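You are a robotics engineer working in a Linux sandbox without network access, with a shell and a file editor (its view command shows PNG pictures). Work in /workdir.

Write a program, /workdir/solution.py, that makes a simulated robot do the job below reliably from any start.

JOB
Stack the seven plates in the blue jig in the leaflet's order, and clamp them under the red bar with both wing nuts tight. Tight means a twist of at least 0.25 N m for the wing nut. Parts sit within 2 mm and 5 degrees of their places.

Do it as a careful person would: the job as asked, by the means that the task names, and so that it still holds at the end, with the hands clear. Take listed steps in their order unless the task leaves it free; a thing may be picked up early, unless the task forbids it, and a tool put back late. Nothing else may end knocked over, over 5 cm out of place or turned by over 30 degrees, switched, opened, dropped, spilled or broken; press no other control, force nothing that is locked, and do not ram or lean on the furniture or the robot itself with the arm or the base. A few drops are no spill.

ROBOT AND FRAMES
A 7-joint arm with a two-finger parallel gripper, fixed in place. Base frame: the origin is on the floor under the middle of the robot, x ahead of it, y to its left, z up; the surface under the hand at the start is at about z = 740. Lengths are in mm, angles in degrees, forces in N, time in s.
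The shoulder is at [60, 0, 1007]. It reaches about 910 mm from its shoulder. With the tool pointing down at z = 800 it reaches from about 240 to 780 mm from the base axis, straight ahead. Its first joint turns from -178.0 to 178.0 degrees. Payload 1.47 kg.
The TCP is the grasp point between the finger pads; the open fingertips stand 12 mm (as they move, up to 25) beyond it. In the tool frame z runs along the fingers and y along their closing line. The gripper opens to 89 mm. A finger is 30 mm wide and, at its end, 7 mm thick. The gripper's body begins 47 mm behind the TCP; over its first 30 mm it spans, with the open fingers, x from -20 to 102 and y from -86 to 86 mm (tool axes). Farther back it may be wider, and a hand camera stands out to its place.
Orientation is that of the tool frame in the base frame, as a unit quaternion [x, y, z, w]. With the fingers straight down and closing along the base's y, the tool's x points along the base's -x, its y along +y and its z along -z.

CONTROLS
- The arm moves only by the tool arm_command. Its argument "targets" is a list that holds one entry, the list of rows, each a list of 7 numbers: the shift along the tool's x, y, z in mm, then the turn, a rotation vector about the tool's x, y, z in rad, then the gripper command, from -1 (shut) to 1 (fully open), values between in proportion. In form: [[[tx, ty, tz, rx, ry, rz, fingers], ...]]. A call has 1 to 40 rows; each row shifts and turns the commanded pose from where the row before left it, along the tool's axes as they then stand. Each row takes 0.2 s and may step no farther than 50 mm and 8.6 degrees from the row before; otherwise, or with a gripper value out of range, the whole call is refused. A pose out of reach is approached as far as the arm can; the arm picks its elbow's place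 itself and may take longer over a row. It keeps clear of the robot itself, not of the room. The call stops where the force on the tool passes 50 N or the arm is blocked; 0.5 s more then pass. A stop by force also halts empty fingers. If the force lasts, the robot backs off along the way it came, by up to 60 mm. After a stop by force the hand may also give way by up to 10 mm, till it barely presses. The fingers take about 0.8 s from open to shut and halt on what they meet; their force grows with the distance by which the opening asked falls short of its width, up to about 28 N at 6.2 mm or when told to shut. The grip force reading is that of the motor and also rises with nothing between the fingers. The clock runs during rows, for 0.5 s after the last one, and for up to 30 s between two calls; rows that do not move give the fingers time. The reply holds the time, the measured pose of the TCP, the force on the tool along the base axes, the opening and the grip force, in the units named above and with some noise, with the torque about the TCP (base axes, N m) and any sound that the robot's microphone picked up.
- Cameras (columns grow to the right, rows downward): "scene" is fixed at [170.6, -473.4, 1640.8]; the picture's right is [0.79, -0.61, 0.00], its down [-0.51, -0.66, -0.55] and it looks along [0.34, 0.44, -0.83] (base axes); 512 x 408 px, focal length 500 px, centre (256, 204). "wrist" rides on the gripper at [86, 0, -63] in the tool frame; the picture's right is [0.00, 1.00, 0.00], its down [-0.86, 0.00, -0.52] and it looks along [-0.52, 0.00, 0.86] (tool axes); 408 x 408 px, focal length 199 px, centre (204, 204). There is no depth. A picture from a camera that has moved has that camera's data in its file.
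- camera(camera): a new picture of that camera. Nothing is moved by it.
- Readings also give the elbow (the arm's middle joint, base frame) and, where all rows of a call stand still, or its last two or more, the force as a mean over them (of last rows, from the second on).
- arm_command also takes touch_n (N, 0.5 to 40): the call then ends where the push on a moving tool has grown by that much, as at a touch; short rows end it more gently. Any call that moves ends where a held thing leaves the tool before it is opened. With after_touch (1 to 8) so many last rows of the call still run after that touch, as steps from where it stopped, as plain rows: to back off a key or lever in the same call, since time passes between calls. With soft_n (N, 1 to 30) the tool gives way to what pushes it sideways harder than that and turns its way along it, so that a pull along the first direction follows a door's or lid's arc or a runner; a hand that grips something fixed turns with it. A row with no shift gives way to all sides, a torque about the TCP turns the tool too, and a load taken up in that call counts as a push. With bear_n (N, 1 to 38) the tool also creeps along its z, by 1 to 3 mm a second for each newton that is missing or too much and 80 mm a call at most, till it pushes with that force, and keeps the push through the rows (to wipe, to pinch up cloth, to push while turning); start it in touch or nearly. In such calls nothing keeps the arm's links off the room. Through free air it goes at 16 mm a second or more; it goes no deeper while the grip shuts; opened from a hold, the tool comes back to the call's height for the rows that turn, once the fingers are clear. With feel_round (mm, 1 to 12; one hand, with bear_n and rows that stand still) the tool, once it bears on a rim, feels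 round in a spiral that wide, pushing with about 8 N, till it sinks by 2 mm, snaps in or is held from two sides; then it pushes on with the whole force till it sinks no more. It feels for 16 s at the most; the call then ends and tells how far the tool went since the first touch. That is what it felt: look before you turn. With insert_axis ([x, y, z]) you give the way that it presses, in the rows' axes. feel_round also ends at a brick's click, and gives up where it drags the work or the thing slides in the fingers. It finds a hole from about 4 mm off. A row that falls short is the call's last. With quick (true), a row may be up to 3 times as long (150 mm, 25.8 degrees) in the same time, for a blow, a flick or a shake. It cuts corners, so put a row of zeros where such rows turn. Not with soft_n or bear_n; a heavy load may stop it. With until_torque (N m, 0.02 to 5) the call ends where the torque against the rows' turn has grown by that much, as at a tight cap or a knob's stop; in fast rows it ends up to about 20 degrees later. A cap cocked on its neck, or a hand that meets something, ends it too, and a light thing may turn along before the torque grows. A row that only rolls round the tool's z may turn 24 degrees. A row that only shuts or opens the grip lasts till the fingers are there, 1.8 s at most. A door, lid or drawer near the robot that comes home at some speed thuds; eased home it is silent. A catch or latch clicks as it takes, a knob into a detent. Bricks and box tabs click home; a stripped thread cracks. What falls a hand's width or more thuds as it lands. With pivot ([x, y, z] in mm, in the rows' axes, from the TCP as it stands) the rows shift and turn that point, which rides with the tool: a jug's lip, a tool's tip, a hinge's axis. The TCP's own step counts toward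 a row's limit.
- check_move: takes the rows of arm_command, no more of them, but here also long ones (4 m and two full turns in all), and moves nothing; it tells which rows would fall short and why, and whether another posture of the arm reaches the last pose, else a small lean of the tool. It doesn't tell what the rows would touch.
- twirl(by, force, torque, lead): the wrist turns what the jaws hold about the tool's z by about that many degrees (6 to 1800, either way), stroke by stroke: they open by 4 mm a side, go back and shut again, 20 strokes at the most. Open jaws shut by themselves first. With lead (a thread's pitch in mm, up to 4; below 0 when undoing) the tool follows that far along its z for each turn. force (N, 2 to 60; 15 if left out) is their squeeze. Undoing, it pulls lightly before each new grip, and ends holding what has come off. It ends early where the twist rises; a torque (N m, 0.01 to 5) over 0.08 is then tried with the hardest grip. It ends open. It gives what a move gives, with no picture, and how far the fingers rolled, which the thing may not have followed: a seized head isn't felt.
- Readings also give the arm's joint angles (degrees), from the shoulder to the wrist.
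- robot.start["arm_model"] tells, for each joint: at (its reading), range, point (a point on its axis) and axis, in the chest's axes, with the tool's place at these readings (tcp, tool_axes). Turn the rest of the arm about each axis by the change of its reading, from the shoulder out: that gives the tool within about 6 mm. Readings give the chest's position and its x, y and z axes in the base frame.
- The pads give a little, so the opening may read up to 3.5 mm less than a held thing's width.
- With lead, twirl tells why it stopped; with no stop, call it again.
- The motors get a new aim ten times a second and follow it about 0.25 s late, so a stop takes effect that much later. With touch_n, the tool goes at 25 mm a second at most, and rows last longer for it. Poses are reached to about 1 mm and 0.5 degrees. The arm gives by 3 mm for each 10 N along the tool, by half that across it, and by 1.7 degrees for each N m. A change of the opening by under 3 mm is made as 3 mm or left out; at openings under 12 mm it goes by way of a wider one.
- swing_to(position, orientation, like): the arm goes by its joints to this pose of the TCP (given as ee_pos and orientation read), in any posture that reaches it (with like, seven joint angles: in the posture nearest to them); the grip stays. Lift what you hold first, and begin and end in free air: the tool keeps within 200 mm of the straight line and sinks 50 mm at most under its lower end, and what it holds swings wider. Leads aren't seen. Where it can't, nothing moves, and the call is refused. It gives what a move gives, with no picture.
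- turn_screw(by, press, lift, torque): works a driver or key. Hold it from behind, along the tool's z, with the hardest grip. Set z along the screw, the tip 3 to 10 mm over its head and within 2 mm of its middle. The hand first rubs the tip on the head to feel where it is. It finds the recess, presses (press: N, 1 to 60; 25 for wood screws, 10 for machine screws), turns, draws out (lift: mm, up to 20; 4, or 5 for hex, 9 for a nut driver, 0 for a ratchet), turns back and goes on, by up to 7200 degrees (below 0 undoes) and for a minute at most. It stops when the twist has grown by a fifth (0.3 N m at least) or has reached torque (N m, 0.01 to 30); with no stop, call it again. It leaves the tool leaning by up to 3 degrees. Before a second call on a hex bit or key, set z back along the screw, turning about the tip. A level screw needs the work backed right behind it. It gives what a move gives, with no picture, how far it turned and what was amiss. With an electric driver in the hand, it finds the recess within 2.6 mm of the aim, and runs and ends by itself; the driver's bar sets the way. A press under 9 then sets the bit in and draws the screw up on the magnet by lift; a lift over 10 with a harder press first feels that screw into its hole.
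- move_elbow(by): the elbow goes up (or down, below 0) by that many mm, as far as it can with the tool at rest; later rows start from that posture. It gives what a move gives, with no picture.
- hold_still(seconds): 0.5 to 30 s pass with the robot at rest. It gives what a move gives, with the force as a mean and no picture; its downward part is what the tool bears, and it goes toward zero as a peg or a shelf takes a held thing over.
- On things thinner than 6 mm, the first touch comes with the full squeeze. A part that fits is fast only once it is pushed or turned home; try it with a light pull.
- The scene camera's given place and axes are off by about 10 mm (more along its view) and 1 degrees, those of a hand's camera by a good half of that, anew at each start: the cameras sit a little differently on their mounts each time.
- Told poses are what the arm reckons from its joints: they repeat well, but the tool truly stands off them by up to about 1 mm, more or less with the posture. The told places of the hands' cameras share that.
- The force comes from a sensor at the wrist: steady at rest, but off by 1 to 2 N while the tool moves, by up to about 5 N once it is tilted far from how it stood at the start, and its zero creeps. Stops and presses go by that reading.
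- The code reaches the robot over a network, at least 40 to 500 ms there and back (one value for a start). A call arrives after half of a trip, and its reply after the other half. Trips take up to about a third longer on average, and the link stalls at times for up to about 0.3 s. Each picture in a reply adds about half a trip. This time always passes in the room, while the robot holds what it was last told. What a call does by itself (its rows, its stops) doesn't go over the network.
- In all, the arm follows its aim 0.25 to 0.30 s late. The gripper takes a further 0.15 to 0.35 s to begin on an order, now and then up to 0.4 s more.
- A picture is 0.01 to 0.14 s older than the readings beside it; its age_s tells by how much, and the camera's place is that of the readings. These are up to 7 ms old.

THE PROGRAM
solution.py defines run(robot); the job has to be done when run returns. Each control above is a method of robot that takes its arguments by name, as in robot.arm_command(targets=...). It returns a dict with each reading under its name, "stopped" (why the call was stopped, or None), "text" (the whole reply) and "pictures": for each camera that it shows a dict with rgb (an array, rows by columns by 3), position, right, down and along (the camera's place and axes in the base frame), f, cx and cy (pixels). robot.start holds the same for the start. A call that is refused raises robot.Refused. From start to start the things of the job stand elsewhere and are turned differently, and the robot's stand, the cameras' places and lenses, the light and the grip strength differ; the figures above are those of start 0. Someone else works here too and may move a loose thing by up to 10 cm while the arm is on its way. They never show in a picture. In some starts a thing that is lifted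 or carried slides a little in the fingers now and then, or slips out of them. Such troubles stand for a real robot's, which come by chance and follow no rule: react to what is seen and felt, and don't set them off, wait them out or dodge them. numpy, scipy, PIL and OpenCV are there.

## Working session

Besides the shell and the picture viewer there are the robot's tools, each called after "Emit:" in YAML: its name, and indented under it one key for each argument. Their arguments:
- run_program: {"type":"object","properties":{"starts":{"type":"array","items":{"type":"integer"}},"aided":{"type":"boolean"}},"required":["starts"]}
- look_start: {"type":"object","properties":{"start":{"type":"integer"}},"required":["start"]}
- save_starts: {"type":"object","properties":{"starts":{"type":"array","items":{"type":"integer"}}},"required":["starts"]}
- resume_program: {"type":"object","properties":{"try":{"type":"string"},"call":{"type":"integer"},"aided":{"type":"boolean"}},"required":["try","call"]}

Start 0 reads:
time_s: 0.0
ee_pos: [374.4, 153.5, 1028.2]
orientation: [-0.004, 1.0, -0.001, 0.001]
contact_force: [0.0, 0.0, 0.0]
ft_torque: [0.0, 0.0, 0.0]
opening: 88.9
grip_force: 0.1
joint angles: [63.3, -29.8, -30.0, 130.6, -15.0, 76.2, -140.2]
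elbow: [36.0, -106.9, 1284.0]
chest position: [-0.0, -0.2, 1006.9]
chest axes: [[1.0, 0.0004, 0.0], [-0.0004, 1.0, 0.0], [0.0, 0.0, 1.0]]
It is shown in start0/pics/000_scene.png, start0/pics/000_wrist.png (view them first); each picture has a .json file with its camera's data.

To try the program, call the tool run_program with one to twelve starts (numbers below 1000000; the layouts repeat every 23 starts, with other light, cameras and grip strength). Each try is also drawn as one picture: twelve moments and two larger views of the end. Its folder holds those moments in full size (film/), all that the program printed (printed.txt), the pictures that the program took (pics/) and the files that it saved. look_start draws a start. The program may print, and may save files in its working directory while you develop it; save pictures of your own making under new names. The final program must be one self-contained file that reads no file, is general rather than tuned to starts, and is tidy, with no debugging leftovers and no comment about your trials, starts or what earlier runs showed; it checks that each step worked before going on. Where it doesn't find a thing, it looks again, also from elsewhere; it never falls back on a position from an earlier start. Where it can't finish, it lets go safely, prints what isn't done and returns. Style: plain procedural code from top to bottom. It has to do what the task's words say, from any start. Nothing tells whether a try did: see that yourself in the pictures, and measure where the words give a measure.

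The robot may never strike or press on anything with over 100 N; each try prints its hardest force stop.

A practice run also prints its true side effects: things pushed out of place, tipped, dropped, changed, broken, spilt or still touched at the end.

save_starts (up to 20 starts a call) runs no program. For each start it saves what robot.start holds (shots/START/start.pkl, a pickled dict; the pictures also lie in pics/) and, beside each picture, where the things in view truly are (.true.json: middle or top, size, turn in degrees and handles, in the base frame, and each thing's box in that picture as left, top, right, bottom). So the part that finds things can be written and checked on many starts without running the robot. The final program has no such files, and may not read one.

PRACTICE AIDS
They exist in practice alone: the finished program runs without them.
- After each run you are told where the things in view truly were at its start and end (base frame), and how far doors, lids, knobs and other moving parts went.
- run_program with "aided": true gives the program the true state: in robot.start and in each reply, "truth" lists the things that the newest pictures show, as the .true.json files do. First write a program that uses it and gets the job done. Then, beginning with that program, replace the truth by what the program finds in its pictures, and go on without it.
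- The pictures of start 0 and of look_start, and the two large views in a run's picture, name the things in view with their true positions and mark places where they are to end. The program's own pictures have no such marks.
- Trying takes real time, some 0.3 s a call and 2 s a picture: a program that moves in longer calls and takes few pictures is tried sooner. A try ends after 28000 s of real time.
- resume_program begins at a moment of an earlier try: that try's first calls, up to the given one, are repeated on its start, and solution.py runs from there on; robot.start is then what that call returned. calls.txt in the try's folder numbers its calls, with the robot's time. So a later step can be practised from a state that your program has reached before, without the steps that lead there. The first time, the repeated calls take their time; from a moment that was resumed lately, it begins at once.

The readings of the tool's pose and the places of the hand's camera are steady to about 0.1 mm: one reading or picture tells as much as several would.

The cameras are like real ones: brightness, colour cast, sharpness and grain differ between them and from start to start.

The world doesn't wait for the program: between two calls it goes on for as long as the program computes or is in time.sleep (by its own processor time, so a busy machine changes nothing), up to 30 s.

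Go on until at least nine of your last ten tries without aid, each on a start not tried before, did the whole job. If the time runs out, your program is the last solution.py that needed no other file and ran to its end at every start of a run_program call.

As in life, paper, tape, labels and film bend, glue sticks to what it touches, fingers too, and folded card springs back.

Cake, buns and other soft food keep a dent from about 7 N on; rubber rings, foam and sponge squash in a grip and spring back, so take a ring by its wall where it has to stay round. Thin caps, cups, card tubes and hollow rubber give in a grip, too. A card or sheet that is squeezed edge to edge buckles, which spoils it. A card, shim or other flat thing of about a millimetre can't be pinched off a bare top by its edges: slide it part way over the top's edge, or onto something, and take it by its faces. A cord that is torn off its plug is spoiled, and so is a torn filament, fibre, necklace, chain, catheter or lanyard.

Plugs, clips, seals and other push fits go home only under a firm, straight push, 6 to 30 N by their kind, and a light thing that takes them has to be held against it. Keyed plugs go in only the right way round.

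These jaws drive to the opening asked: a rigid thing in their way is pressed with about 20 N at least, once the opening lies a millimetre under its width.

```bash
cd /workdir && ls -laR . | head -50 && cat start0/pics/*.json
```

```text
.:
total 16
drwxr-xr-x  4 agent agent 4096 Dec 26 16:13 .
drwxr-xr-x 22 root  root  4096 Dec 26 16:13 ..
drwxr-xr-x  2 agent agent 4096 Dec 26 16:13 pics
drwxr-xr-x  3 agent agent 4096 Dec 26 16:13 start0

./pics:
total 8
drwxr-xr-x 2 agent agent 4096 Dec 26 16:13 .
drwxr-xr-x 4 agent agent 4096 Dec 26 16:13 ..

./start0:
total 12
drwxr-xr-x 3 agent agent 4096 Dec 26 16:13 .
drwxr-xr-x 4 agent agent 4096 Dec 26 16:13 ..
drwxr-xr-x 2 agent agent 4096 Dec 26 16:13 pics

./start0/pics:
total 584
drwxr-xr-x 2 agent agent   4096 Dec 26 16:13 .
drwxr-xr-x 3 agent agent   4096 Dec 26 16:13 ..
-rw-r--r-- 1 agent agent    197 Jan  1  1970 000_scene.json
-rw-r--r-- 1 agent agent 340497 Jan  1  1970 000_scene.png
-rw-r--r-- 1 agent agent    194 Jan  1  1970 000_wrist.json
-rw-r--r-- 1 agent agent 235944 Jan  1  1970 000_wrist.png
{"position": [170.6, -473.4, 1640.8], "right": [0.7946, -0.6072, 0.0], "down": [-0.5053, -0.6612, -0.5545], "along": [0.3367, 0.4406, -0.8322], "f": 500.0, "cx": 256.0, "cy": 204.0, "age_s": 0.029}{"position": [288.0, 152.8, 1091.5], "right": [-0.0093, 1.0, -0.0007], "down": [0.8554, 0.0083, 0.5179], "along": [0.5179, 0.0042, -0.8554], "f": 198.6, "cx": 204.0, "cy": 204.0, "age_s": 0.042}
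```

View /workdir/start0/pics/000_scene.png

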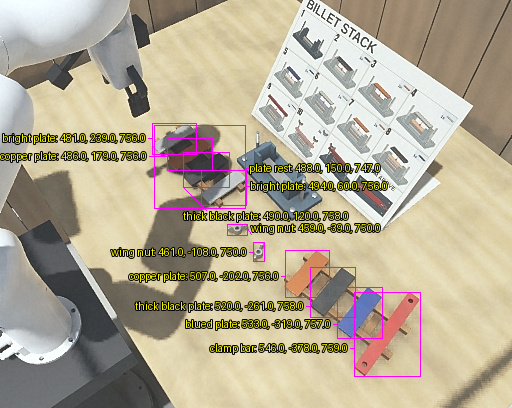

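View /workdir/start0/pics/000_wrist.png

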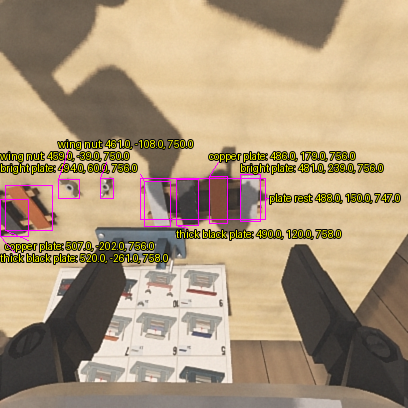

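Emit:
save_starts:
  starts: [0,1,2,3,4,5,6,7,8,9,10,11]

```text
shots/0: start.pkl, pics/000_scene.true.json, pics/000_wrist.true.json
shots/1: start.pkl, pics/000_scene.true.json, pics/000_wrist.true.json
shots/2: start.pkl, pics/000_scene.true.json, pics/000_wrist.true.json
shots/3: start.pkl, pics/000_scene.true.json, pics/000_wrist.true.json
shots/4: start.pkl, pics/000_scene.true.json, pics/000_wrist.true.json
shots/5: start.pkl, pics/000_scene.true.json, pics/000_wrist.true.json
shots/6: start.pkl, pics/000_scene.true.json, pics/000_wrist.true.json
shots/7: start.pkl, pics/000_scene.true.json, pics/000_wrist.true.json
shots/8: start.pkl, pics/000_scene.true.json, pics/000_wrist.true.json
shots/9: start.pkl, pics/000_scene.true.json, pics/000_wrist.true.json
shots/10: start.pkl, pics/000_scene.true.json, pics/000_wrist.true.json
shots/11: start.pkl, pics/000_scene.true.json, pics/000_wrist.true.json
```

Emit:
look_start:
  start: 1

```text
time_s: 0.0
ee_pos: [374.5, 129.8, 1111.5]
orientation: [0.0, 1.0, 0.0, 0.0]
contact_force: [0.0, 0.0, 0.0]
ft_torque: [0.0, 0.0, 0.0]
opening: 88.8
grip_force: 0.1
joint angles: [73.0, -34.3, -34.8, 117.2, -18.8, 91.9, -137.5]
elbow: [51.1, -133.2, 1273.0]
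chest position: [0.0, 0.0, 1006.9]
chest axes: [[1.0, 0.0004, 0.0], [-0.0004, 1.0, 0.0], [0.0, 0.0, 1.0]]
pictures: runs/002_start1/pics/000_scene.png, runs/002_start1/pics/000_wrist.png
```

```bash
cd /workdir && cat shots/0/pics/000_scene.true.json; echo; python3 -c "
import pickle
d=pickle.load(open('shots/0/start.pkl','rb'))
for k,v in d.items():
    if k=='pictures':
        for c,p in v.items():
            print(c,{a:(b if a!='rgb' else b.shape) for a,b in p.items()})
    else: print(k,repr(v))
"; nproc; free -g; python3 -c "import cv2,scipy,numpy;print(cv2.__version__,scipy.__version__,numpy.__version__)"; python3 --version; pip list 2>/dev/null
```

```text
{"time_s": 0.0, "things": [{"name": "thick black plate", "centre": [490.0, 120.0, 758.0], "size": [100.0, 32.0, 9.0], "yaw": 4.0, "tilt": 0, "foot_top_z": [754.0, 763.0], "box": [183, 152, 229, 187]}, {"name": "copper plate", "centre": [507.0, -202.0, 756.0], "size": [100.0, 32.0, 4.0], "yaw": 13.0, "tilt": 0, "foot_top_z": [754.0, 758.0], "box": [285, 250, 329, 297]}, {"name": "bright plate", "centre": [481.0, 239.0, 756.0], "size": [100.0, 32.0, 5.0], "yaw": 4.0, "tilt": 0, "foot_top_z": [754.0, 759.0], "box": [152, 123, 196, 154]}, {"name": "blued plate", "centre": [533.0, -319.0, 757.0], "size": [100.0, 32.0, 6.0], "yaw": 13.0, "tilt": 0, "foot_top_z": [754.0, 760.0], "box": [337, 287, 382, 338]}, {"name": "bright plate", "centre": [494.0, 60.0, 756.0], "size": [100.0, 32.0, 5.0], "yaw": 4.0, "tilt": 0, "foot_top_z": [754.0, 759.0], "box": [201, 170, 246, 205]}, {"name": "copper plate", "centre": [486.0, 179.0, 756.0], "size": [100.0, 32.0, 4.0], "yaw": 4.0, "tilt": 0, "foot_top_z": [754.0, 758.0], "box": [167, 138, 212, 170]}, {"name": "thick black plate", "centre": [520.0, -261.0, 758.0], "size": [100.0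, 32.0, 9.0], "yaw": 13.0, "tilt": 0, "foot_top_z": [754.0, 763.0], "box": [310, 267, 355, 317]}, {"name": "clamp bar", "centre": [546.0, -378.0, 759.0], "size": [180.0, 24.0, 10.0], "yaw": 13.0, "tilt": 0, "foot_top_z": [754.0, 764.0], "box": [354, 292, 420, 376]}, {"name": "wing nut", "centre": [459.0, -39.0, 750.0], "size": [42.0, 19.0, 21.0], "yaw": 155.0, "tilt": 0, "foot_top_z": [740.0, 761.0], "box": [227, 224, 247, 235]}, {"name": "wing nut", "centre": [461.0, -108.0, 750.0], "size": [42.0, 19.0, 21.0], "yaw": 28.0, "tilt": 0, "foot_top_z": [740.0, 761.0], "box": [253, 242, 264, 261]}, {"name": "plate rest", "centre": [488.0, 150.0, 747.0], "size": [236.0, 72.0, 14.0], "yaw": -86.0, "tilt": 0, "foot_top_z": [740.0, 754.0], "box": [154, 125, 245, 208]}]}
stopped None
text 'time_s: 0.0\nee_pos: [374.4, 153.5, 1028.2]\norientation: [-0.004, 1.0, -0.001, 0.001]\ncontact_force: [0.0, 0.0, 0.0]\nft_torque: [0.0, 0.0, 0.0]\nopening: 88.9\ngrip_force: 0.1\njoint angles: [63.3, -29.8, -30.0, 130.6, -15.0, 76.2, -140.2]\nelbow: [36.0, -106.9, 1284.0]\nchest position: [-0.0, -0.2, 1006.9]\nchest axes: [[1.0, 0.0004, 0.0], [-0.0004, 1.0, 0.0], [0.0, 0.0, 1.0]]'
time_s 0.0
ee_pos [374.4, 153.5, 1028.2]
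orientation [-0.004, 1.0, -0.001, 0.001]
contact_force [0.0, 0.0, 0.0]
ft_torque [0.0, 0.0, 0.0]
opening 88.9
grip_force 0.1
joint angles [63.3, -29.8, -30.0, 130.6, -15.0, 76.2, -140.2]
elbow [36.0, -106.9, 1284.0]
chest position [-0.0, -0.2, 1006.9]
chest axes [[1.0, 0.0004, 0.0], [-0.0004, 1.0, 0.0], [0.0, 0.0, 1.0]]
scene {'position': array([ 170.6, -473.4, 1640.8]), 'right': array([ 0.7946, -0.6072,  0.    ]), 'down': array([-0.5053, -0.6612, -0.5545]), 'along': array([ 0.3367,  0.4406, -0.8322]), 'f': 500.0, 'cx': 256.0, 'cy': 204.0, 'age_s': 0.029, 'rgb': (408, 512, 3)}
wrist {'position': array([ 288. ,  152.8, 1091.5]), 'right': array([-9.3e-03,  1.0e+00, -7.0e-04]), 'down': array([0.8554, 0.0083, 0.5179]), 'along': array([ 0.5179,  0.0042, -0.8554]), 'f': 198.6, 'cx': 204.0, 'cy': 204.0, 'age_s': 0.042, 'rgb': (408, 408, 3)}
arm_model {'at': [63.32, -29.79, -30.04, 130.59, -14.98, 76.23, -140.21], 'range': [[-175.0, 175.0], [-116.0, 118.0], [-175.0, 175.0], [-3.0, 181.0], [-175.0, 175.0], [-95.0, 178.0], [-175.0, 175.0]], 'point': [[60.0, 0.0, 0.0], [60.0, 0.0, 0.0], [-5.4, -130.1, 254.3], [35.8, -106.6, 276.9], [316.1, 104.8, 268.1], [316.1, 104.8, 268.1], [374.2, 153.8, 171.1]], 'axis': [[0.0, 0.0, 1.0], [-0.8935, 0.449, 0.0], [-0.2231, -0.444, 0.8678], [-0.5784, 0.7769, 0.2487], [0.741, 0.6279, -0.238], [-0.6469, 0.7625, -0.0024], [0.0016, -0.0019, -1.0]], 'slides': [False, False, False, False, False, False, False], 'tcp': [374.4, 153.5, 21.3], 'tool_axes': [[-1.0, -0.0091, -0.0016], [-0.0091, 1.0, -0.0019], [0.0016, -0.0019, -1.0]]}
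2
               total        used        free      shared  buff/cache   available
Mem:               3           0           3           0           0           3
Swap:              0           0           0
4.12.0 1.16.1 2.3.5
Python 3.13.15
```

View /workdir/runs/002_start1/pics/000_scene.png

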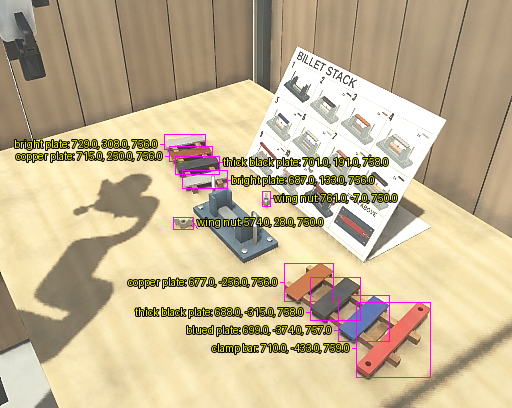

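Emit:
save_starts:
  starts: [12,13,14,15,16,17,18,19,20,21,22]

```text
shots/12: start.pkl, pics/000_scene.true.json, pics/000_wrist.true.json
shots/13: start.pkl, pics/000_scene.true.json, pics/000_wrist.true.json
shots/14: start.pkl, pics/000_scene.true.json, pics/000_wrist.true.json
shots/15: start.pkl, pics/000_scene.true.json, pics/000_wrist.true.json
shots/16: start.pkl, pics/000_scene.true.json, pics/000_wrist.true.json
shots/17: start.pkl, pics/000_scene.true.json, pics/000_wrist.true.json
shots/18: start.pkl, pics/000_scene.true.json, pics/000_wrist.true.json
shots/19: start.pkl, pics/000_scene.true.json, pics/000_wrist.true.json
shots/20: start.pkl, pics/000_scene.true.json, pics/000_wrist.true.json
shots/21: start.pkl, pics/000_scene.true.json, pics/000_wrist.true.json
shots/22: start.pkl, pics/000_scene.true.json, pics/000_wrist.true.json
```

```bash
cd /workdir && mkdir -p v && cat > mont.py <<'E'
import pickle,cv2,numpy as np,sys
def load(s): return pickle.load(open(f'shots/{s}/start.pkl','rb'))
if __name__=='__main__':
    for k in range(2):
        ims=[]
        for s in range(k*6,k*6+6):
            im=load(s)['pictures']['scene']['rgb'][:,:,::-1].copy()
            cv2.putText(im,str(s),(5,400),0,0.8,(0,0,255),2)
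            ims.append(im)
        cv2.imwrite(f'v/m{k}.png',np.vstack([np.hstack(ims[:3]),np.hstack(ims[3:])]))
E
python3 mont.py
```

```text
(no output)
```

View /workdir/v/m0.png

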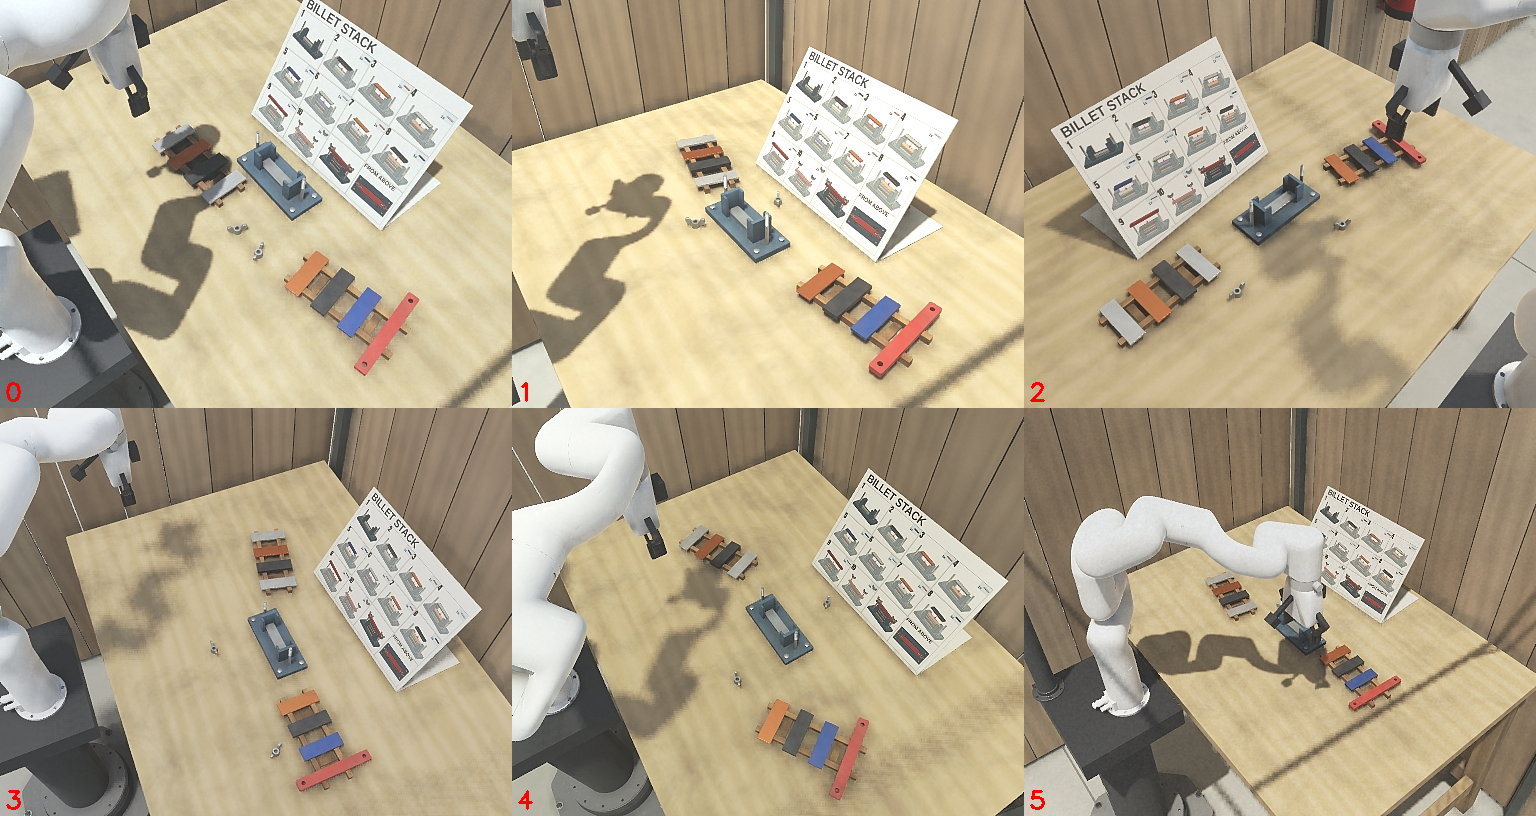

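View /workdir/v/m1.png

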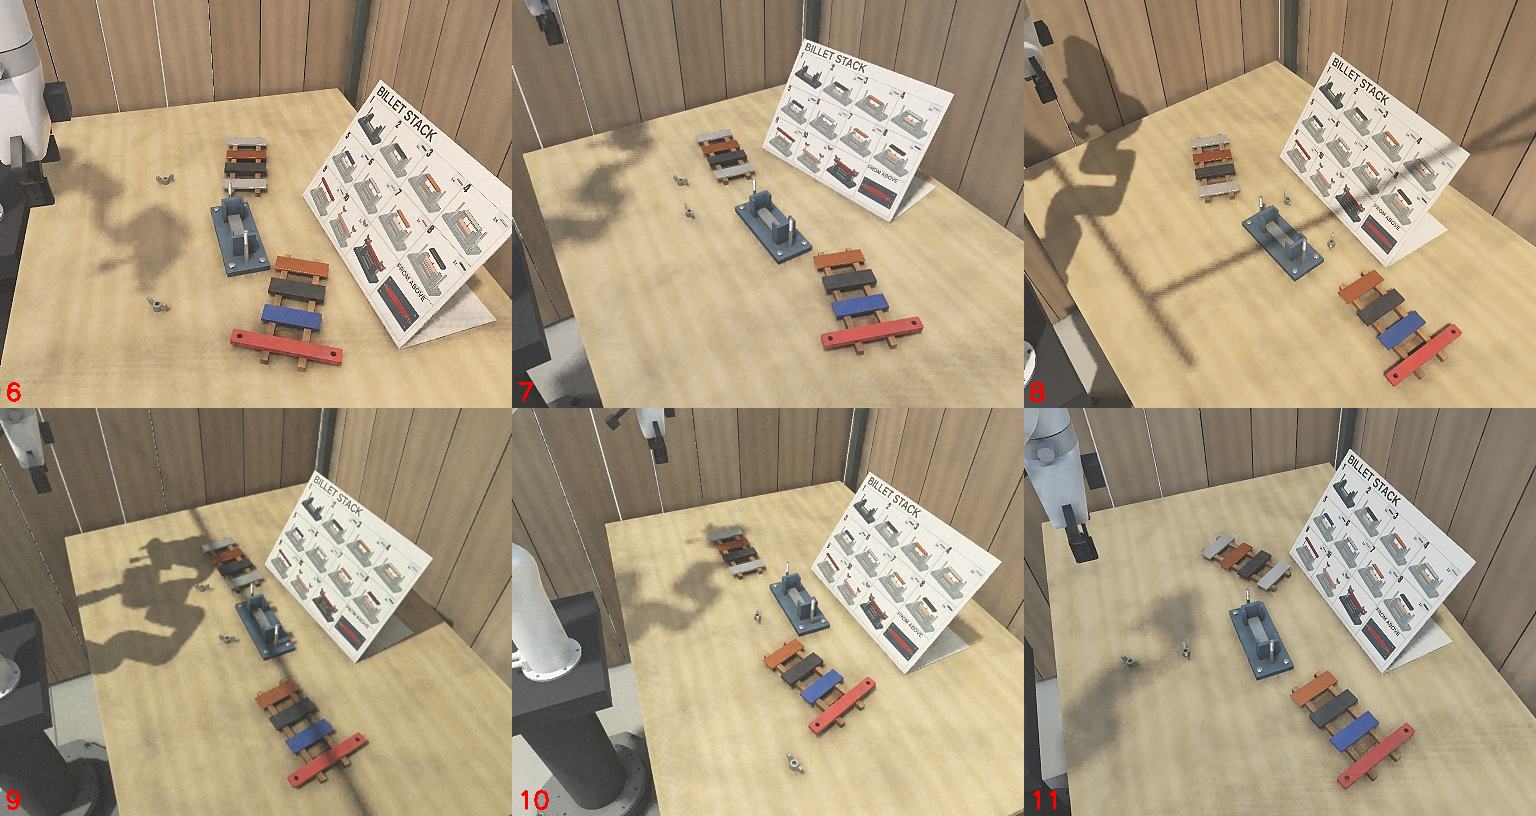

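```bash
cd /workdir && cat > m2.py <<'E'
from mont import *
import json
for k in range(2,4):
    ims=[]
    for s in range(k*6,k*6+6):
        im=load(min(s,22))['pictures']['scene']['rgb'][:,:,::-1].copy()
        cv2.putText(im,str(s),(5,400),0,0.8,(0,0,255),2)
        ims.append(im)
    cv2.imwrite(f'v/m{k}.png',np.vstack([np.hstack(ims[:3]),np.hstack(ims[3:])]))
for s in range(23):
    d=load(s)
    T={}
    for c in ('scene','wrist'):
        for t in json.load(open(f'shots/{s}/pics/000_{c}.true.json'))['things']:
            T[(t['name'],tuple(t['centre']))]=t
    print(s,d['ee_pos'],d['chest position'],d['pictures']['scene']['position'],d['pictures']['scene']['f'],d['pictures']['wrist']['f'])
    print('   ',' | '.join(f"{t['name'][:7]} {t['centre'][0]:.0f},{t['centre'][1]:.0f},{t['centre'][2]:.0f} y{t['yaw']:.0f}" for t in sorted(T.values(),key=lambda t:(t['name']in('wing nut','plate rest'),-t['centre'][1]))))
E
python3 m2.py
```

```text
0 [374.4, 153.5, 1028.2] [-0.0, -0.2, 1006.9] [ 170.6 -473.4 1640.8] 500.0 198.6
    bright  481,239,756 y4 | copper  486,179,756 y4 | thick b 490,120,758 y4 | bright  494,60,756 y4 | copper  507,-202,756 y13 | thick b 520,-261,758 y13 | blued p 533,-319,757 y13 | clamp b 546,-378,759 y13 | plate r 488,150,747 y-86 | wing nu 459,-39,750 y155 | wing nu 461,-108,750 y28
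1 [374.5, 129.8, 1111.5] [0.0, 0.0, 1006.9] [ 219.7 -741.5 1443.6] 514.8 198.6
    bright  729,308,756 y-14 | copper  715,250,756 y-14 | thick b 701,191,758 y-14 | bright  687,133,756 y-14 | copper  677,-256,756 y10 | thick b 688,-315,758 y10 | blued p 699,-374,757 y10 | clamp b 710,-433,759 y10 | wing nu 574,28,750 y139 | wing nu 761,-7,750 y-128
2 [451.3, -101.9, 1052.6] [0.0, -0.2, 1007.1] [ 149.8  506.4 1552.8] 477.1 198.6
    bright  653,410,756 y2 | copper  655,350,756 y2 | thick b 657,290,758 y2 | bright  659,230,756 y2 | copper  634,-186,756 y-12 | thick b 621,-245,758 y-12 | blued p 609,-303,757 y-12 | clamp b 596,-362,759 y-12 | wing nu 557,216,750 y95 | wing nu 523,-58,750 y-112 | plate r 615,-274,747 y-102
3 [415.4, 323.5, 1017.7] [-0.0, 0.1, 1007.2] [ 327.  -750.5 1929.6] 536.3 198.6
    bright  781,254,756 y-15 | copper  766,196,756 y-15 | thick b 751,138,758 y-15 | bright  735,80,756 y-15 | copper  630,-270,756 y0 | thick b 630,-330,758 y0 | blued p 631,-390,757 y0 | clamp b 631,-450,759 y0 | wing nu 498,-44,750 y-89 | wing nu 532,-357,750 y33
4 [391.7, 8.0, 1070.8] [0.1, 0.0, 1007.1] [ 291.6 -614.1 1675.8] 428.2 198.6
    bright  557,251,756 y23 | copper  581,196,756 y23 | thick b 604,141,758 y23 | bright  627,86,756 y23 | copper  463,-345,756 y32 | thick b 494,-396,758 y32 | blued p 526,-446,757 y32 | clamp b 558,-497,759 y32 | plate r 592,168,747 y-67 | wing nu 756,-144,750 y-137 | wing nu 444,-212,750 y76
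5 [428.2, -318.9, 1041.5] [-0.0, -0.1, 1007.0] [ -214.6 -1044.4  1993.9] 560.5 198.6
    bright  555,269,756 y-10 | copper  544,210,756 y-10 | thick b 534,151,758 y-10 | bright  523,92,756 y-10 | copper  627,-248,756 y-4 | thick b 623,-308,758 y-4 | blued p 620,-368,757 y-4 | clamp b 616,-428,759 y-4 | wing nu 643,27,750 y-38 | wing nu 721,-44,750 y145 | plate r 622,-338,747 y-94
6 [321.5, -329.0, 1053.9] [-0.2, 0.1, 1007.0] [ 475.4 -872.2 1423.3] 471.7 198.6
    bright  699,143,756 y-15 | copper  684,85,756 y-15 | thick b 669,27,758 y-15 | bright  654,-31,756 y-15 | copper  703,-306,756 y-26 | thick b 677,-360,758 y-26 | blued p 651,-414,757 y-26 | clamp b 624,-468,759 y-26 | wing nu 477,38,750 y4 | wing nu 430,-328,750 y140
7 [371.8, 382.9, 1082.3] [0.2, 0.1, 1006.9] [ 264.3 -751.7 1444.9] 470.7 198.6
    bright  702,306,756 y-9 | copper  693,247,756 y-9 | thick b 683,187,758 y-9 | bright  674,128,756 y-9 | copper  721,-247,756 y-18 | thick b 702,-304,758 y-18 | blued p 683,-361,757 y-18 | clamp b 664,-418,759 y-18 | wing nu 546,167,750 y-54 | wing nu 518,49,750 y-90
8 [375.7, 371.1, 1033.6] [-0.0, 0.1, 1007.0] [ 238.8 -594.7 1624.2] 477.8 198.6
    bright  705,289,756 y-26 | copper  679,235,756 y-26 | thick b 653,181,758 y-26 | bright  626,127,756 y-26 | copper  710,-288,756 y-4 | thick b 707,-348,758 y-4 | blued p 703,-408,757 y-4 | clamp b 699,-468,759 y-4 | plate r 666,208,747 y-116 | wing nu 744,0,750 y70 | wing nu 742,-162,750 y40
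9 [295.9, 295.6, 1054.2] [-0.0, -0.0, 1007.1] [ 392.5 -751.8 1582.2] 435.5 198.6
    bright  709,264,756 y4 | copper  713,204,756 y4 | thick b 717,144,758 y4 | bright  721,84,756 y4 | copper  650,-292,756 y9 | thick b 659,-352,758 y9 | blued p 668,-411,757 y9 | clamp b 677,-470,759 y9 | wing nu 605,108,750 y156 | wing nu 604,-94,750 y-31
10 [413.8, 337.6, 1039.6] [-0.0, -0.0, 1006.9] [ 302.3 -722.2 1455.6] 407.8 198.6
    bright  574,328,756 y2 | copper  576,269,756 y2 | thick b 579,209,758 y2 | bright  581,149,756 y2 | copper  554,-184,756 y19 | thick b 574,-241,758 y19 | blued p 593,-298,757 y19 | clamp b 613,-354,759 y19 | plate r 577,239,747 y-88 | wing nu 542,-41,750 y72 | wing nu 471,-429,750 y105
11 [380.4, 26.5, 1117.0] [0.0, 0.0, 1007.1] [ 438.7 -615.8 1597.7] 484.0 198.6
    bright  653,328,756 y33 | copper  686,278,756 y33 | thick b 718,228,758 y33 | bright  751,177,756 y33 | copper  714,-155,756 y16 | thick b 731,-212,758 y16 | blued p 747,-270,757 y16 | clamp b 764,-327,759 y16 | wing nu 376,48,750 y-45 | wing nu 492,33,750 y85
12 [385.8, -322.5, 1064.4] [-0.0, -0.1, 1006.9] [ 220.9  353.3 1613. ] 480.8 198.6
    bright  612,257,756 y-2 | copper  610,197,756 y-2 | thick b 608,138,758 y-2 | bright  605,78,756 y-2 | copper  537,-289,756 y-36 | thick b 502,-337,758 y-36 | blued p 466,-386,757 y-36 | clamp b 431,-434,759 y-36 | wing nu 702,70,750 y-45 | wing nu 517,-25,750 y174 | plate r 484,-362,747 y-126
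13 [395.8, -264.9, 1120.9] [-0.2, 0.1, 1006.9] [-112.6 -474.  1412.1] 427.0 198.6
    bright  537,333,756 y27 | copper  564,279,756 y27 | thick b 591,226,758 y27 | bright  618,172,756 y27 | copper  575,-244,756 y-7 | thick b 568,-304,758 y-7 | blued p 560,-363,757 y-7 | clamp b 553,-423,759 y-7 | wing nu 645,97,750 y-7 | wing nu 508,-90,750 y89 | plate r 564,-334,747 y-97
14 [383.5, 81.0, 1086.3] [0.1, -0.2, 1007.1] [ 104.3 -527.2 1558.4] 499.9 198.6
    bright  581,325,756 y6 | copper  588,266,756 y6 | thick b 594,206,758 y6 | bright  601,146,756 y6 | copper  502,-241,756 y24 | thick b 526,-296,758 y24 | blued p 550,-351,757 y24 | clamp b 574,-406,759 y24 | plate r 591,236,747 y-84 | wing nu 411,30,750 y91 | wing nu 502,9,750 y64
15 [457.1, -105.7, 1122.9] [-0.1, -0.1, 1006.9] [-167.7 -750.1 1636. ] 560.5 198.6
    bright  692,350,756 y-12 | copper  680,292,756 y-12 | thick b 667,233,758 y-12 | bright  655,174,756 y-12 | copper  613,-211,756 y26 | thick b 639,-265,758 y26 | blued p 666,-319,757 y26 | clamp b 692,-372,759 y26 | wing nu 488,388,750 y-114 | wing nu 541,125,750 y-103
16 [438.2, 304.9, 1037.5] [-0.1, 0.0, 1007.1] [  93.  -617.8 1630.9] 493.7 198.6
    bright  558,185,756 y-28 | copper  530,132,756 y-28 | thick b 502,79,758 y-28 | bright  474,26,756 y-28 | copper  679,-285,756 y16 | thick b 696,-343,758 y16 | blued p 712,-401,757 y16 | clamp b 728,-459,759 y16 | plate r 516,105,747 y-118 | wing nu 465,-134,750 y180 | wing nu 425,-322,750 y-160
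17 [343.1, -310.5, 1123.8] [-0.2, 0.0, 1007.0] [ 274.7  402.3 1613.1] 440.9 198.6
    bright  596,282,756 y34 | copper  630,232,756 y34 | thick b 663,183,758 y34 | bright  696,133,756 y34 | copper  632,-290,756 y-10 | thick b 622,-349,758 y-10 | blued p 611,-408,757 y-10 | clamp b 600,-467,759 y-10 | wing nu 608,-30,750 y28 | wing nu 807,-75,750 y-143
18 [391.4, 15.6, 1120.8] [0.0, 0.1, 1006.9] [ -73.9 -964.9 1577.5] 560.5 198.6
    bright  646,228,756 y29 | copper  675,175,756 y29 | thick b 704,122,758 y29 | bright  732,70,756 y29 | copper  580,-302,756 y32 | thick b 612,-353,758 y32 | blued p 645,-404,757 y32 | clamp b 677,-454,759 y32 | wing nu 444,-87,750 y35 | wing nu 469,-150,750 y157
19 [466.9, 258.6, 1119.0] [-0.2, 0.0, 1007.0] [ 372.7 -709.7 1567.6] 396.6 198.6
    bright  595,275,756 y-30 | copper  564,223,756 y-30 | thick b 534,171,758 y-30 | bright  504,119,756 y-30 | copper  522,-195,756 y19 | thick b 542,-251,758 y19 | blued p 562,-308,757 y19 | clamp b 582,-365,759 y19 | plate r 549,197,747 y-120 | wing nu 678,-78,750 y-42 | wing nu 562,-479,750 y111
20 [243.8, -277.9, 1106.2] [-0.1, 0.0, 1007.1] [ -90.2  530.6 1755.1] 560.5 198.6
    bright  488,188,756 y33 | copper  521,138,756 y33 | thick b 554,87,758 y33 | bright  587,37,756 y33 | copper  605,-281,756 y12 | thick b 618,-340,758 y12 | blued p 631,-398,757 y12 | clamp b 643,-457,759 y12 | wing nu 767,-157,750 y29 | wing nu 730,-271,750 y158
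21 [451.0, -260.4, 1095.4] [0.0, 0.0, 1006.9] [  83.1 -698.  1495.6] 495.0 198.6
    bright  600,250,756 y-8 | copper  592,191,756 y-8 | thick b 584,131,758 y-8 | bright  576,72,756 y-8 | copper  601,-329,756 y9 | thick b 610,-388,758 y9 | blued p 620,-447,757 y9 | clamp b 629,-507,759 y9 | wing nu 467,-24,750 y29 | wing nu 487,-140,750 y12 | plate r 615,-418,747 y-81
22 [433.1, 176.0, 1041.6] [0.0, 0.1, 1006.9] [  49.8 -875.5 1546.4] 560.5 198.6
    bright  579,342,756 y27 | copper  606,288,756 y27 | thick b 633,235,758 y27 | bright  660,181,756 y27 | copper  733,-70,756 y3 | thick b 735,-130,758 y3 | blued p 738,-190,757 y3 | clamp b 741,-250,759 y3 | plate r 620,262,747 y-63 | wing nu 475,154,750 y62 | wing nu 441,79,750 y27
```

View /workdir/v/m2.png

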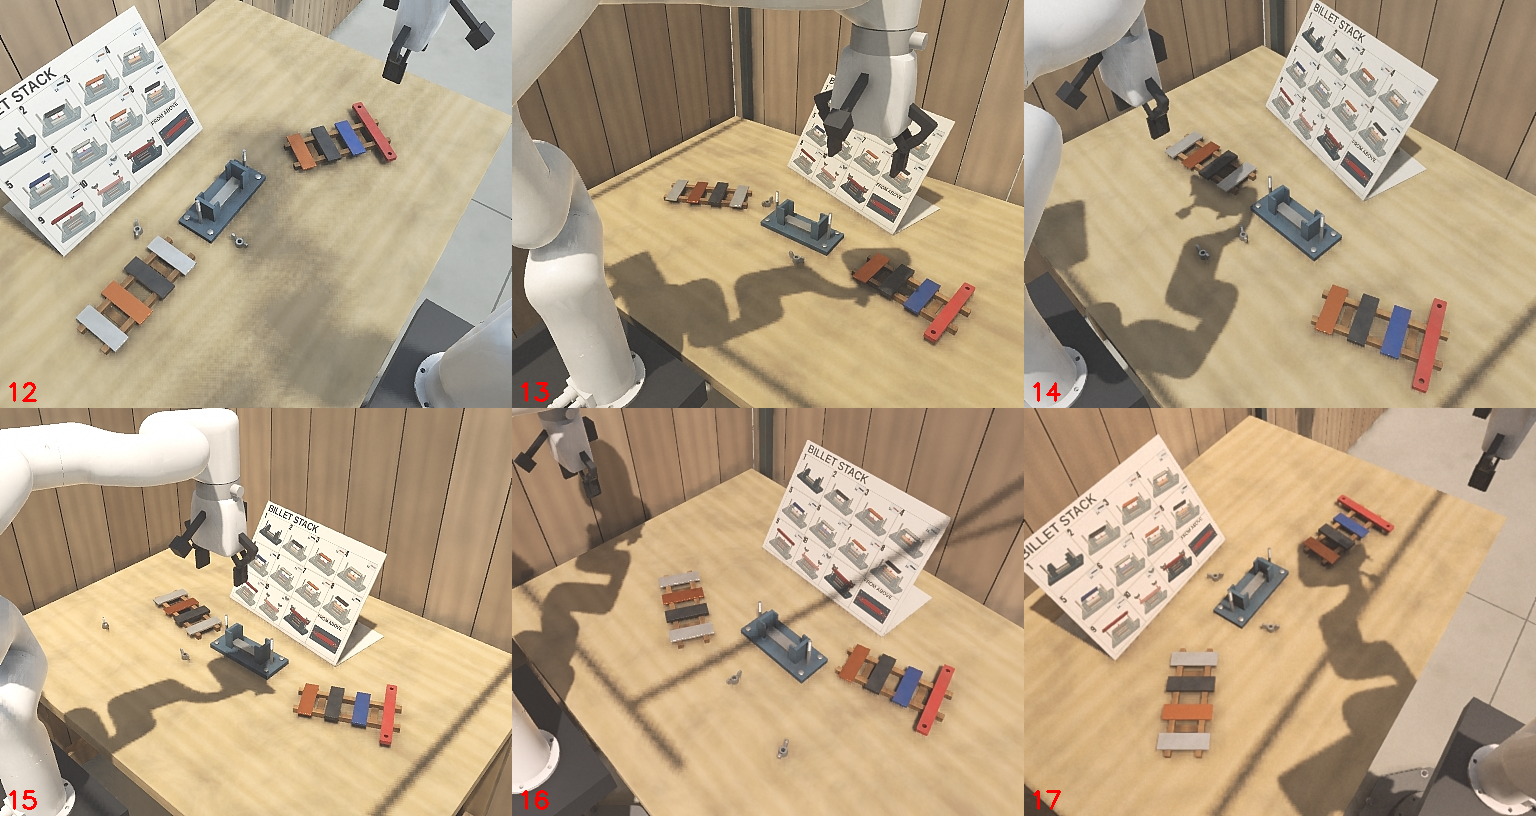

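View /workdir/v/m3.png

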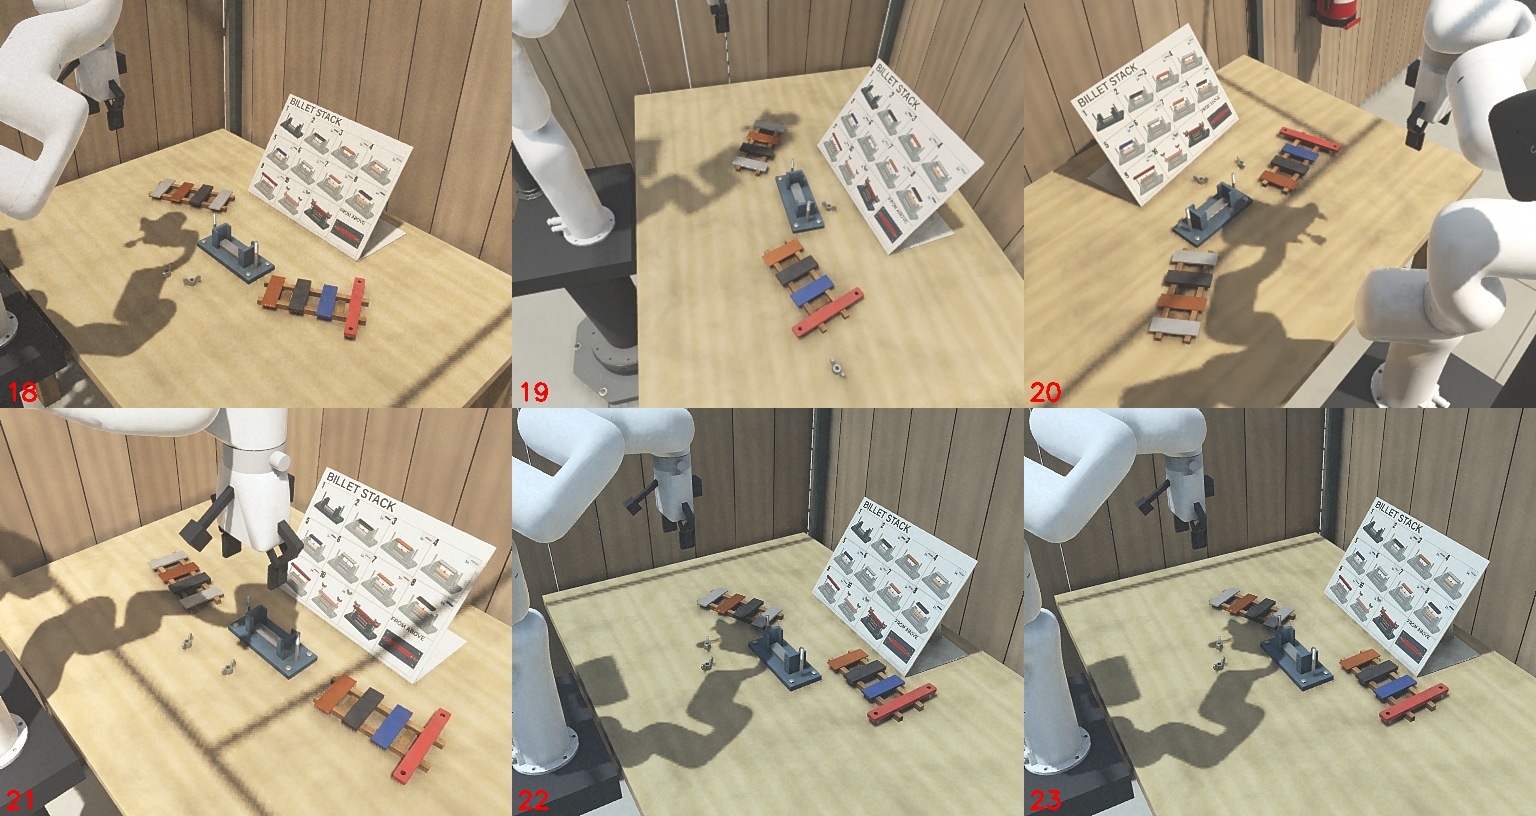

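```bash
cd /workdir && cat > common.py <<'E'
import numpy as np, cv2, pickle
from scipy.spatial.transform import Rotation as Rot

def pose(r): return np.array(r['ee_pos'],float), Rot.from_quat(r['orientation']).as_matrix()
def down(yaw,pitch=0):
    # tool pointing down; yaw 0 closes along y; pitch>0 leans the tool's z toward the base's +x (turned by yaw)
    return Rot.from_euler('z',yaw,degrees=True).as_matrix()@Rot.from_euler('y',-pitch,degrees=True).as_matrix()@np.diag([-1.,1,-1])
def rows_to(p0,R0,p1,R1,g,step=40,turn=8):
    rv=Rot.from_matrix(R0.T@R1).as_rotvec()
    n=int(max(1,np.ceil(np.linalg.norm(p1-p0)/step),np.ceil(np.degrees(np.linalg.norm(rv))/turn)))
    out=[];R=R0
    for i in range(n):
        out.append([*(R.T@(p1-p0)/n),*(rv/n),g]); R=R@Rot.from_rotvec(rv/n).as_matrix()
    return [[float(v) for v in r] for r in out]
E
cat > solution.py <<'E'
import numpy as np, cv2, pickle
from scipy.spatial.transform import Rotation as Rot
E
sed -n '3,$p' common.py >> solution.py
cat >> solution.py <<'E'
def run(robot):
    r=robot.start
    shots=[]
    def go(p,R,g=1):
        nonlocal r
        p0,R0=pose(r)
        r=robot.arm_command(targets=[rows_to(p0,R0,np.array(p,float),R,g)])
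        print(r['text'],list(r['pictures']),list(r))
        c=robot.camera(camera='wrist'); shots.append(c)
    go([520,-60,1000],down(0))
    go([600,-60,950],down(0))
    go([600,-60,900],down(0,-31))
    go([620,-60,1000],down(0,20))
    go([640,-130,940],down(0,20))
    go([640,10,940],down(0,20))
    go([640,-130,880],down(0,20))
    go([640,10,880],down(0,20))
    go([600,-60,900],down(0,0))
    go([600,-60,850],down(0,0))
    go([460,-70,850],down(0,0))
    go([460,-108,790],down(0,0))
    go([520,-260,850],down(13,0))
    go([520,-261,790],down(13,0))
    go([520,-260,900],down(13,0))
    c=robot.camera(camera='scene'); shots.append(c)
    print(c['text'])
    pickle.dump(shots,open('shots.pkl','wb'))
E
python3 - <<'E'
from mont import *
d=load(0);p=d['pictures']['scene']
def ray(p,u,v,z):
    dv=p['along']+p['right']*(u-p['cx'])/p['f']+p['down']*(v-p['cy'])/p['f']
    return p['position']+dv*(z-p['position'][2])/dv[2]
for uv in [(251,113),(388,229),(282,183),(242,170),(322,203),(294,222)]: print(uv,ray(p,*uv,740))
for z in (900,950,1000): print(ray(p,472,105,z))
E
```

```text
(251, 113) [688.84581095 225.04966343 740.        ]
(388, 229) [ 716.58415853 -214.40872592  740.        ]
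(282, 183) [615.19404488  13.01424928 740.        ]
(242, 170) [566.08377871  96.40786584 740.        ]
(322, 203) [650.3213521 -81.2838327 740.       ]
(294, 222) [571.12482866 -81.5952027  740.        ]
[ 970.47416724 -156.32104091  900.        ]
[ 916.48697992 -177.72215856  950.        ]
[ 862.49979261 -199.12327621 1000.        ]
```

```bash
cd /workdir && python3 - <<'E'
s=open('solution.py').read()
a=s.index("    go([520,-60,1000]"); b=s.index("    go([460,-70,850]")
s=s[:a]+"""    go([520,10,1000],down(0))
    go([600,10,950],down(0))
    go([640,10,1000],down(0,20))
    go([700,-90,940],down(0,25))
    go([700,100,940],down(0,25))
    go([680,100,870],down(0,25))
    go([680,-90,870],down(0,25))
    go([615,13,900],down(0,0))
    go([615,13,850],down(0,0))
    go([560,13,820],down(0,25))
    go([560,13,900],down(0,0))
    go([615,13,870],down(90,0))
    go([560,13,900],down(0,0))
"""+s[b:]
open('solution.py','w').write(s)
E
```

```text
(no output)
```

Emit:
run_program:
  starts: [0]
  aided: true

```text
start 0: the program ran to its end; ended at 35 s after 37 calls; force stops 0; side effects: none; picture: runs/004_start0/film.png
truly, at the start (base frame, mm): thick black plate middle [490.0, 120.0, 758.0], turned 4.0 degrees; copper plate middle [507.0, -202.0, 756.0], turned 13.0 degrees; bright plate middle [481.0, 239.0, 756.0], turned 4.0 degrees; blued plate middle [533.0, -319.0, 757.0], turned 13.0 degrees; bright plate middle [494.0, 60.0, 756.0], turned 4.0 degrees; copper plate middle [486.0, 179.0, 756.0], turned 4.0 degrees; thick black plate middle [520.0, -261.0, 758.0], turned 13.0 degrees; clamp bar middle [546.0, -378.0, 759.0], turned 13.0 degrees; wing nut middle [459.0, -39.0, 750.0], turned 155.0 degrees; wing nut middle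 [461.0, -108.0, 750.0], turned 28.0 degrees; plate rest middle [488.0, 150.0, 747.0], turned -86.0 degrees
truly, at the end (base frame, mm): thick black plate middle [490.0, 120.0, 758.0], turned 4.0 degrees; copper plate middle [507.0, -202.0, 756.0], turned 13.0 degrees; bright plate middle [481.0, 239.0, 756.0], turned 4.0 degrees; blued plate middle [533.0, -319.0, 757.0], turned 13.0 degrees; bright plate middle [494.0, 60.0, 756.0], turned 4.0 degrees; copper plate middle [486.0, 179.0, 756.0], turned 4.0 degrees; thick black plate middle [520.0, -261.0, 758.0], turned 13.0 degrees; clamp bar middle [546.0, -378.0, 759.0], turned 13.0 degrees; wing nut middle [459.0, -39.0, 750.0], turned 155.0 degrees; wing nut middle [461.0, -108.0, 750.0], turned 28.0 degrees; plate rest middle [526.0, -290.0, 747.0], turned -77.0 degrees; leaflet middle [780.0, -2.0, 873.0], turned -87.0 degrees; plate rest middle [488.0, 150.0, 747.0], turned -86.0 degrees
ntact_force: [0.0, 0.1, -0.1]
ft_torque: [-0.01, 0.0, 0.0]
opening: 88.9
grip_force: 0.0
joint angles: [89.0, -92.2, -75.9, 107.9, -88.0, 104.4, -175.4]
elbow: [105.9, -294.0, 1008.1]
out of reach, approached as far as the arm can: row 5 (row 5: joint 7 at its end (1 is at the shoulder); short by 10.0 mm and 1.0 degrees)
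joints allow a turn about the tool's z of: [350.0, 0.0]
chest position: [0.1, -0.2, 1006.9]
chest axes: [[1.0, -0.0001, -0.0001], [0.0001, 1.0, 0.0], [0.0001, 0.0, 1.0]] [] ['stopped', 'text', 'time_s', 'ee_pos', 'orientation', 'contact_force', 'ft_torque', 'opening', 'grip_force', 'joint angles', 'elbow', 'out of reach, approached as far as the arm can', "joints allow a turn about the tool's z of", 'chest position', 'chest axes', 'truth', 'pictures']
time_s: 33.0
ee_pos: [516.7, -251.6, 840.7]
orientation: [-0.107, 0.994, -0.002, -0.003]
contact_force: [0.0, 0.2, -0.1]
ft_torque: [-0.03, 0.01, 0.0]
opening: 88.9
grip_force: 0.1
joint angles: [88.7, -92.5, -76.7, 108.2, -88.5, 103.8, -175.5]
elbow: [105.1, -294.1, 1006.0]
out of reach, approached as far as the arm can: row 1 (row 1: joint 7 at its end (1 is at the shoulder); short by 24.0 mm and 1.0 degrees)
joints allow a turn about the tool's z of: [350.0, 0.0]
chest position: [-0.0, -0.2, 1006.9]
chest axes: [[1.0, 0.0, 0.0], [0.0, 1.0, 0.0], [0.0, 0.0, 1.0]] [] ['stopped', 'text', 'time_s', 'ee_pos', 'orientation', 'contact_force', 'ft_torque', 'opening', 'grip_force', 'joint angles', 'elbow', 'out of reach, approached as far as the arm can', "joints allow a turn about the tool's z of", 'chest position', 'chest axes', 'truth', 'pictures']
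time_s: 34.2
ee_pos: [515.5, -254.8, 849.7]
orientation: [-0.103, 0.995, -0.002, -0.002]
contact_force: [0.3, 0.0, 0.0]
ft_torque: [-0.01, 0.04, 0.0]
opening: 88.9
grip_force: 0.1
joint angles: [88.7, -91.8, -75.9, 107.7, -87.6, 104.3, -175.4]
elbow: [103.9, -294.0, 1011.2]
out of reach, approached as far as the arm can: row 1 (row 1: joint 7 at its end (1 is at the shoulder); short by 21.0 mm and 1.0 degrees)
joints allow a turn about the tool's z of: [350.0, 0.0]
chest position: [-0.0, -0.2, 1006.9]
chest axes: [[1.0, 0.0, 0.0], [0.0, 1.0, 0.0], [0.0, 0.0, 1.0]] [] ['stopped', 'text', 'time_s', 'ee_pos', 'orientation', 'contact_force', 'ft_torque', 'opening', 'grip_force', 'joint angles', 'elbow', 'out of reach, approached as far as the arm can', "joints allow a turn about the tool's z of", 'chest position', 'chest axes', 'truth', 'pictures']
taken
```

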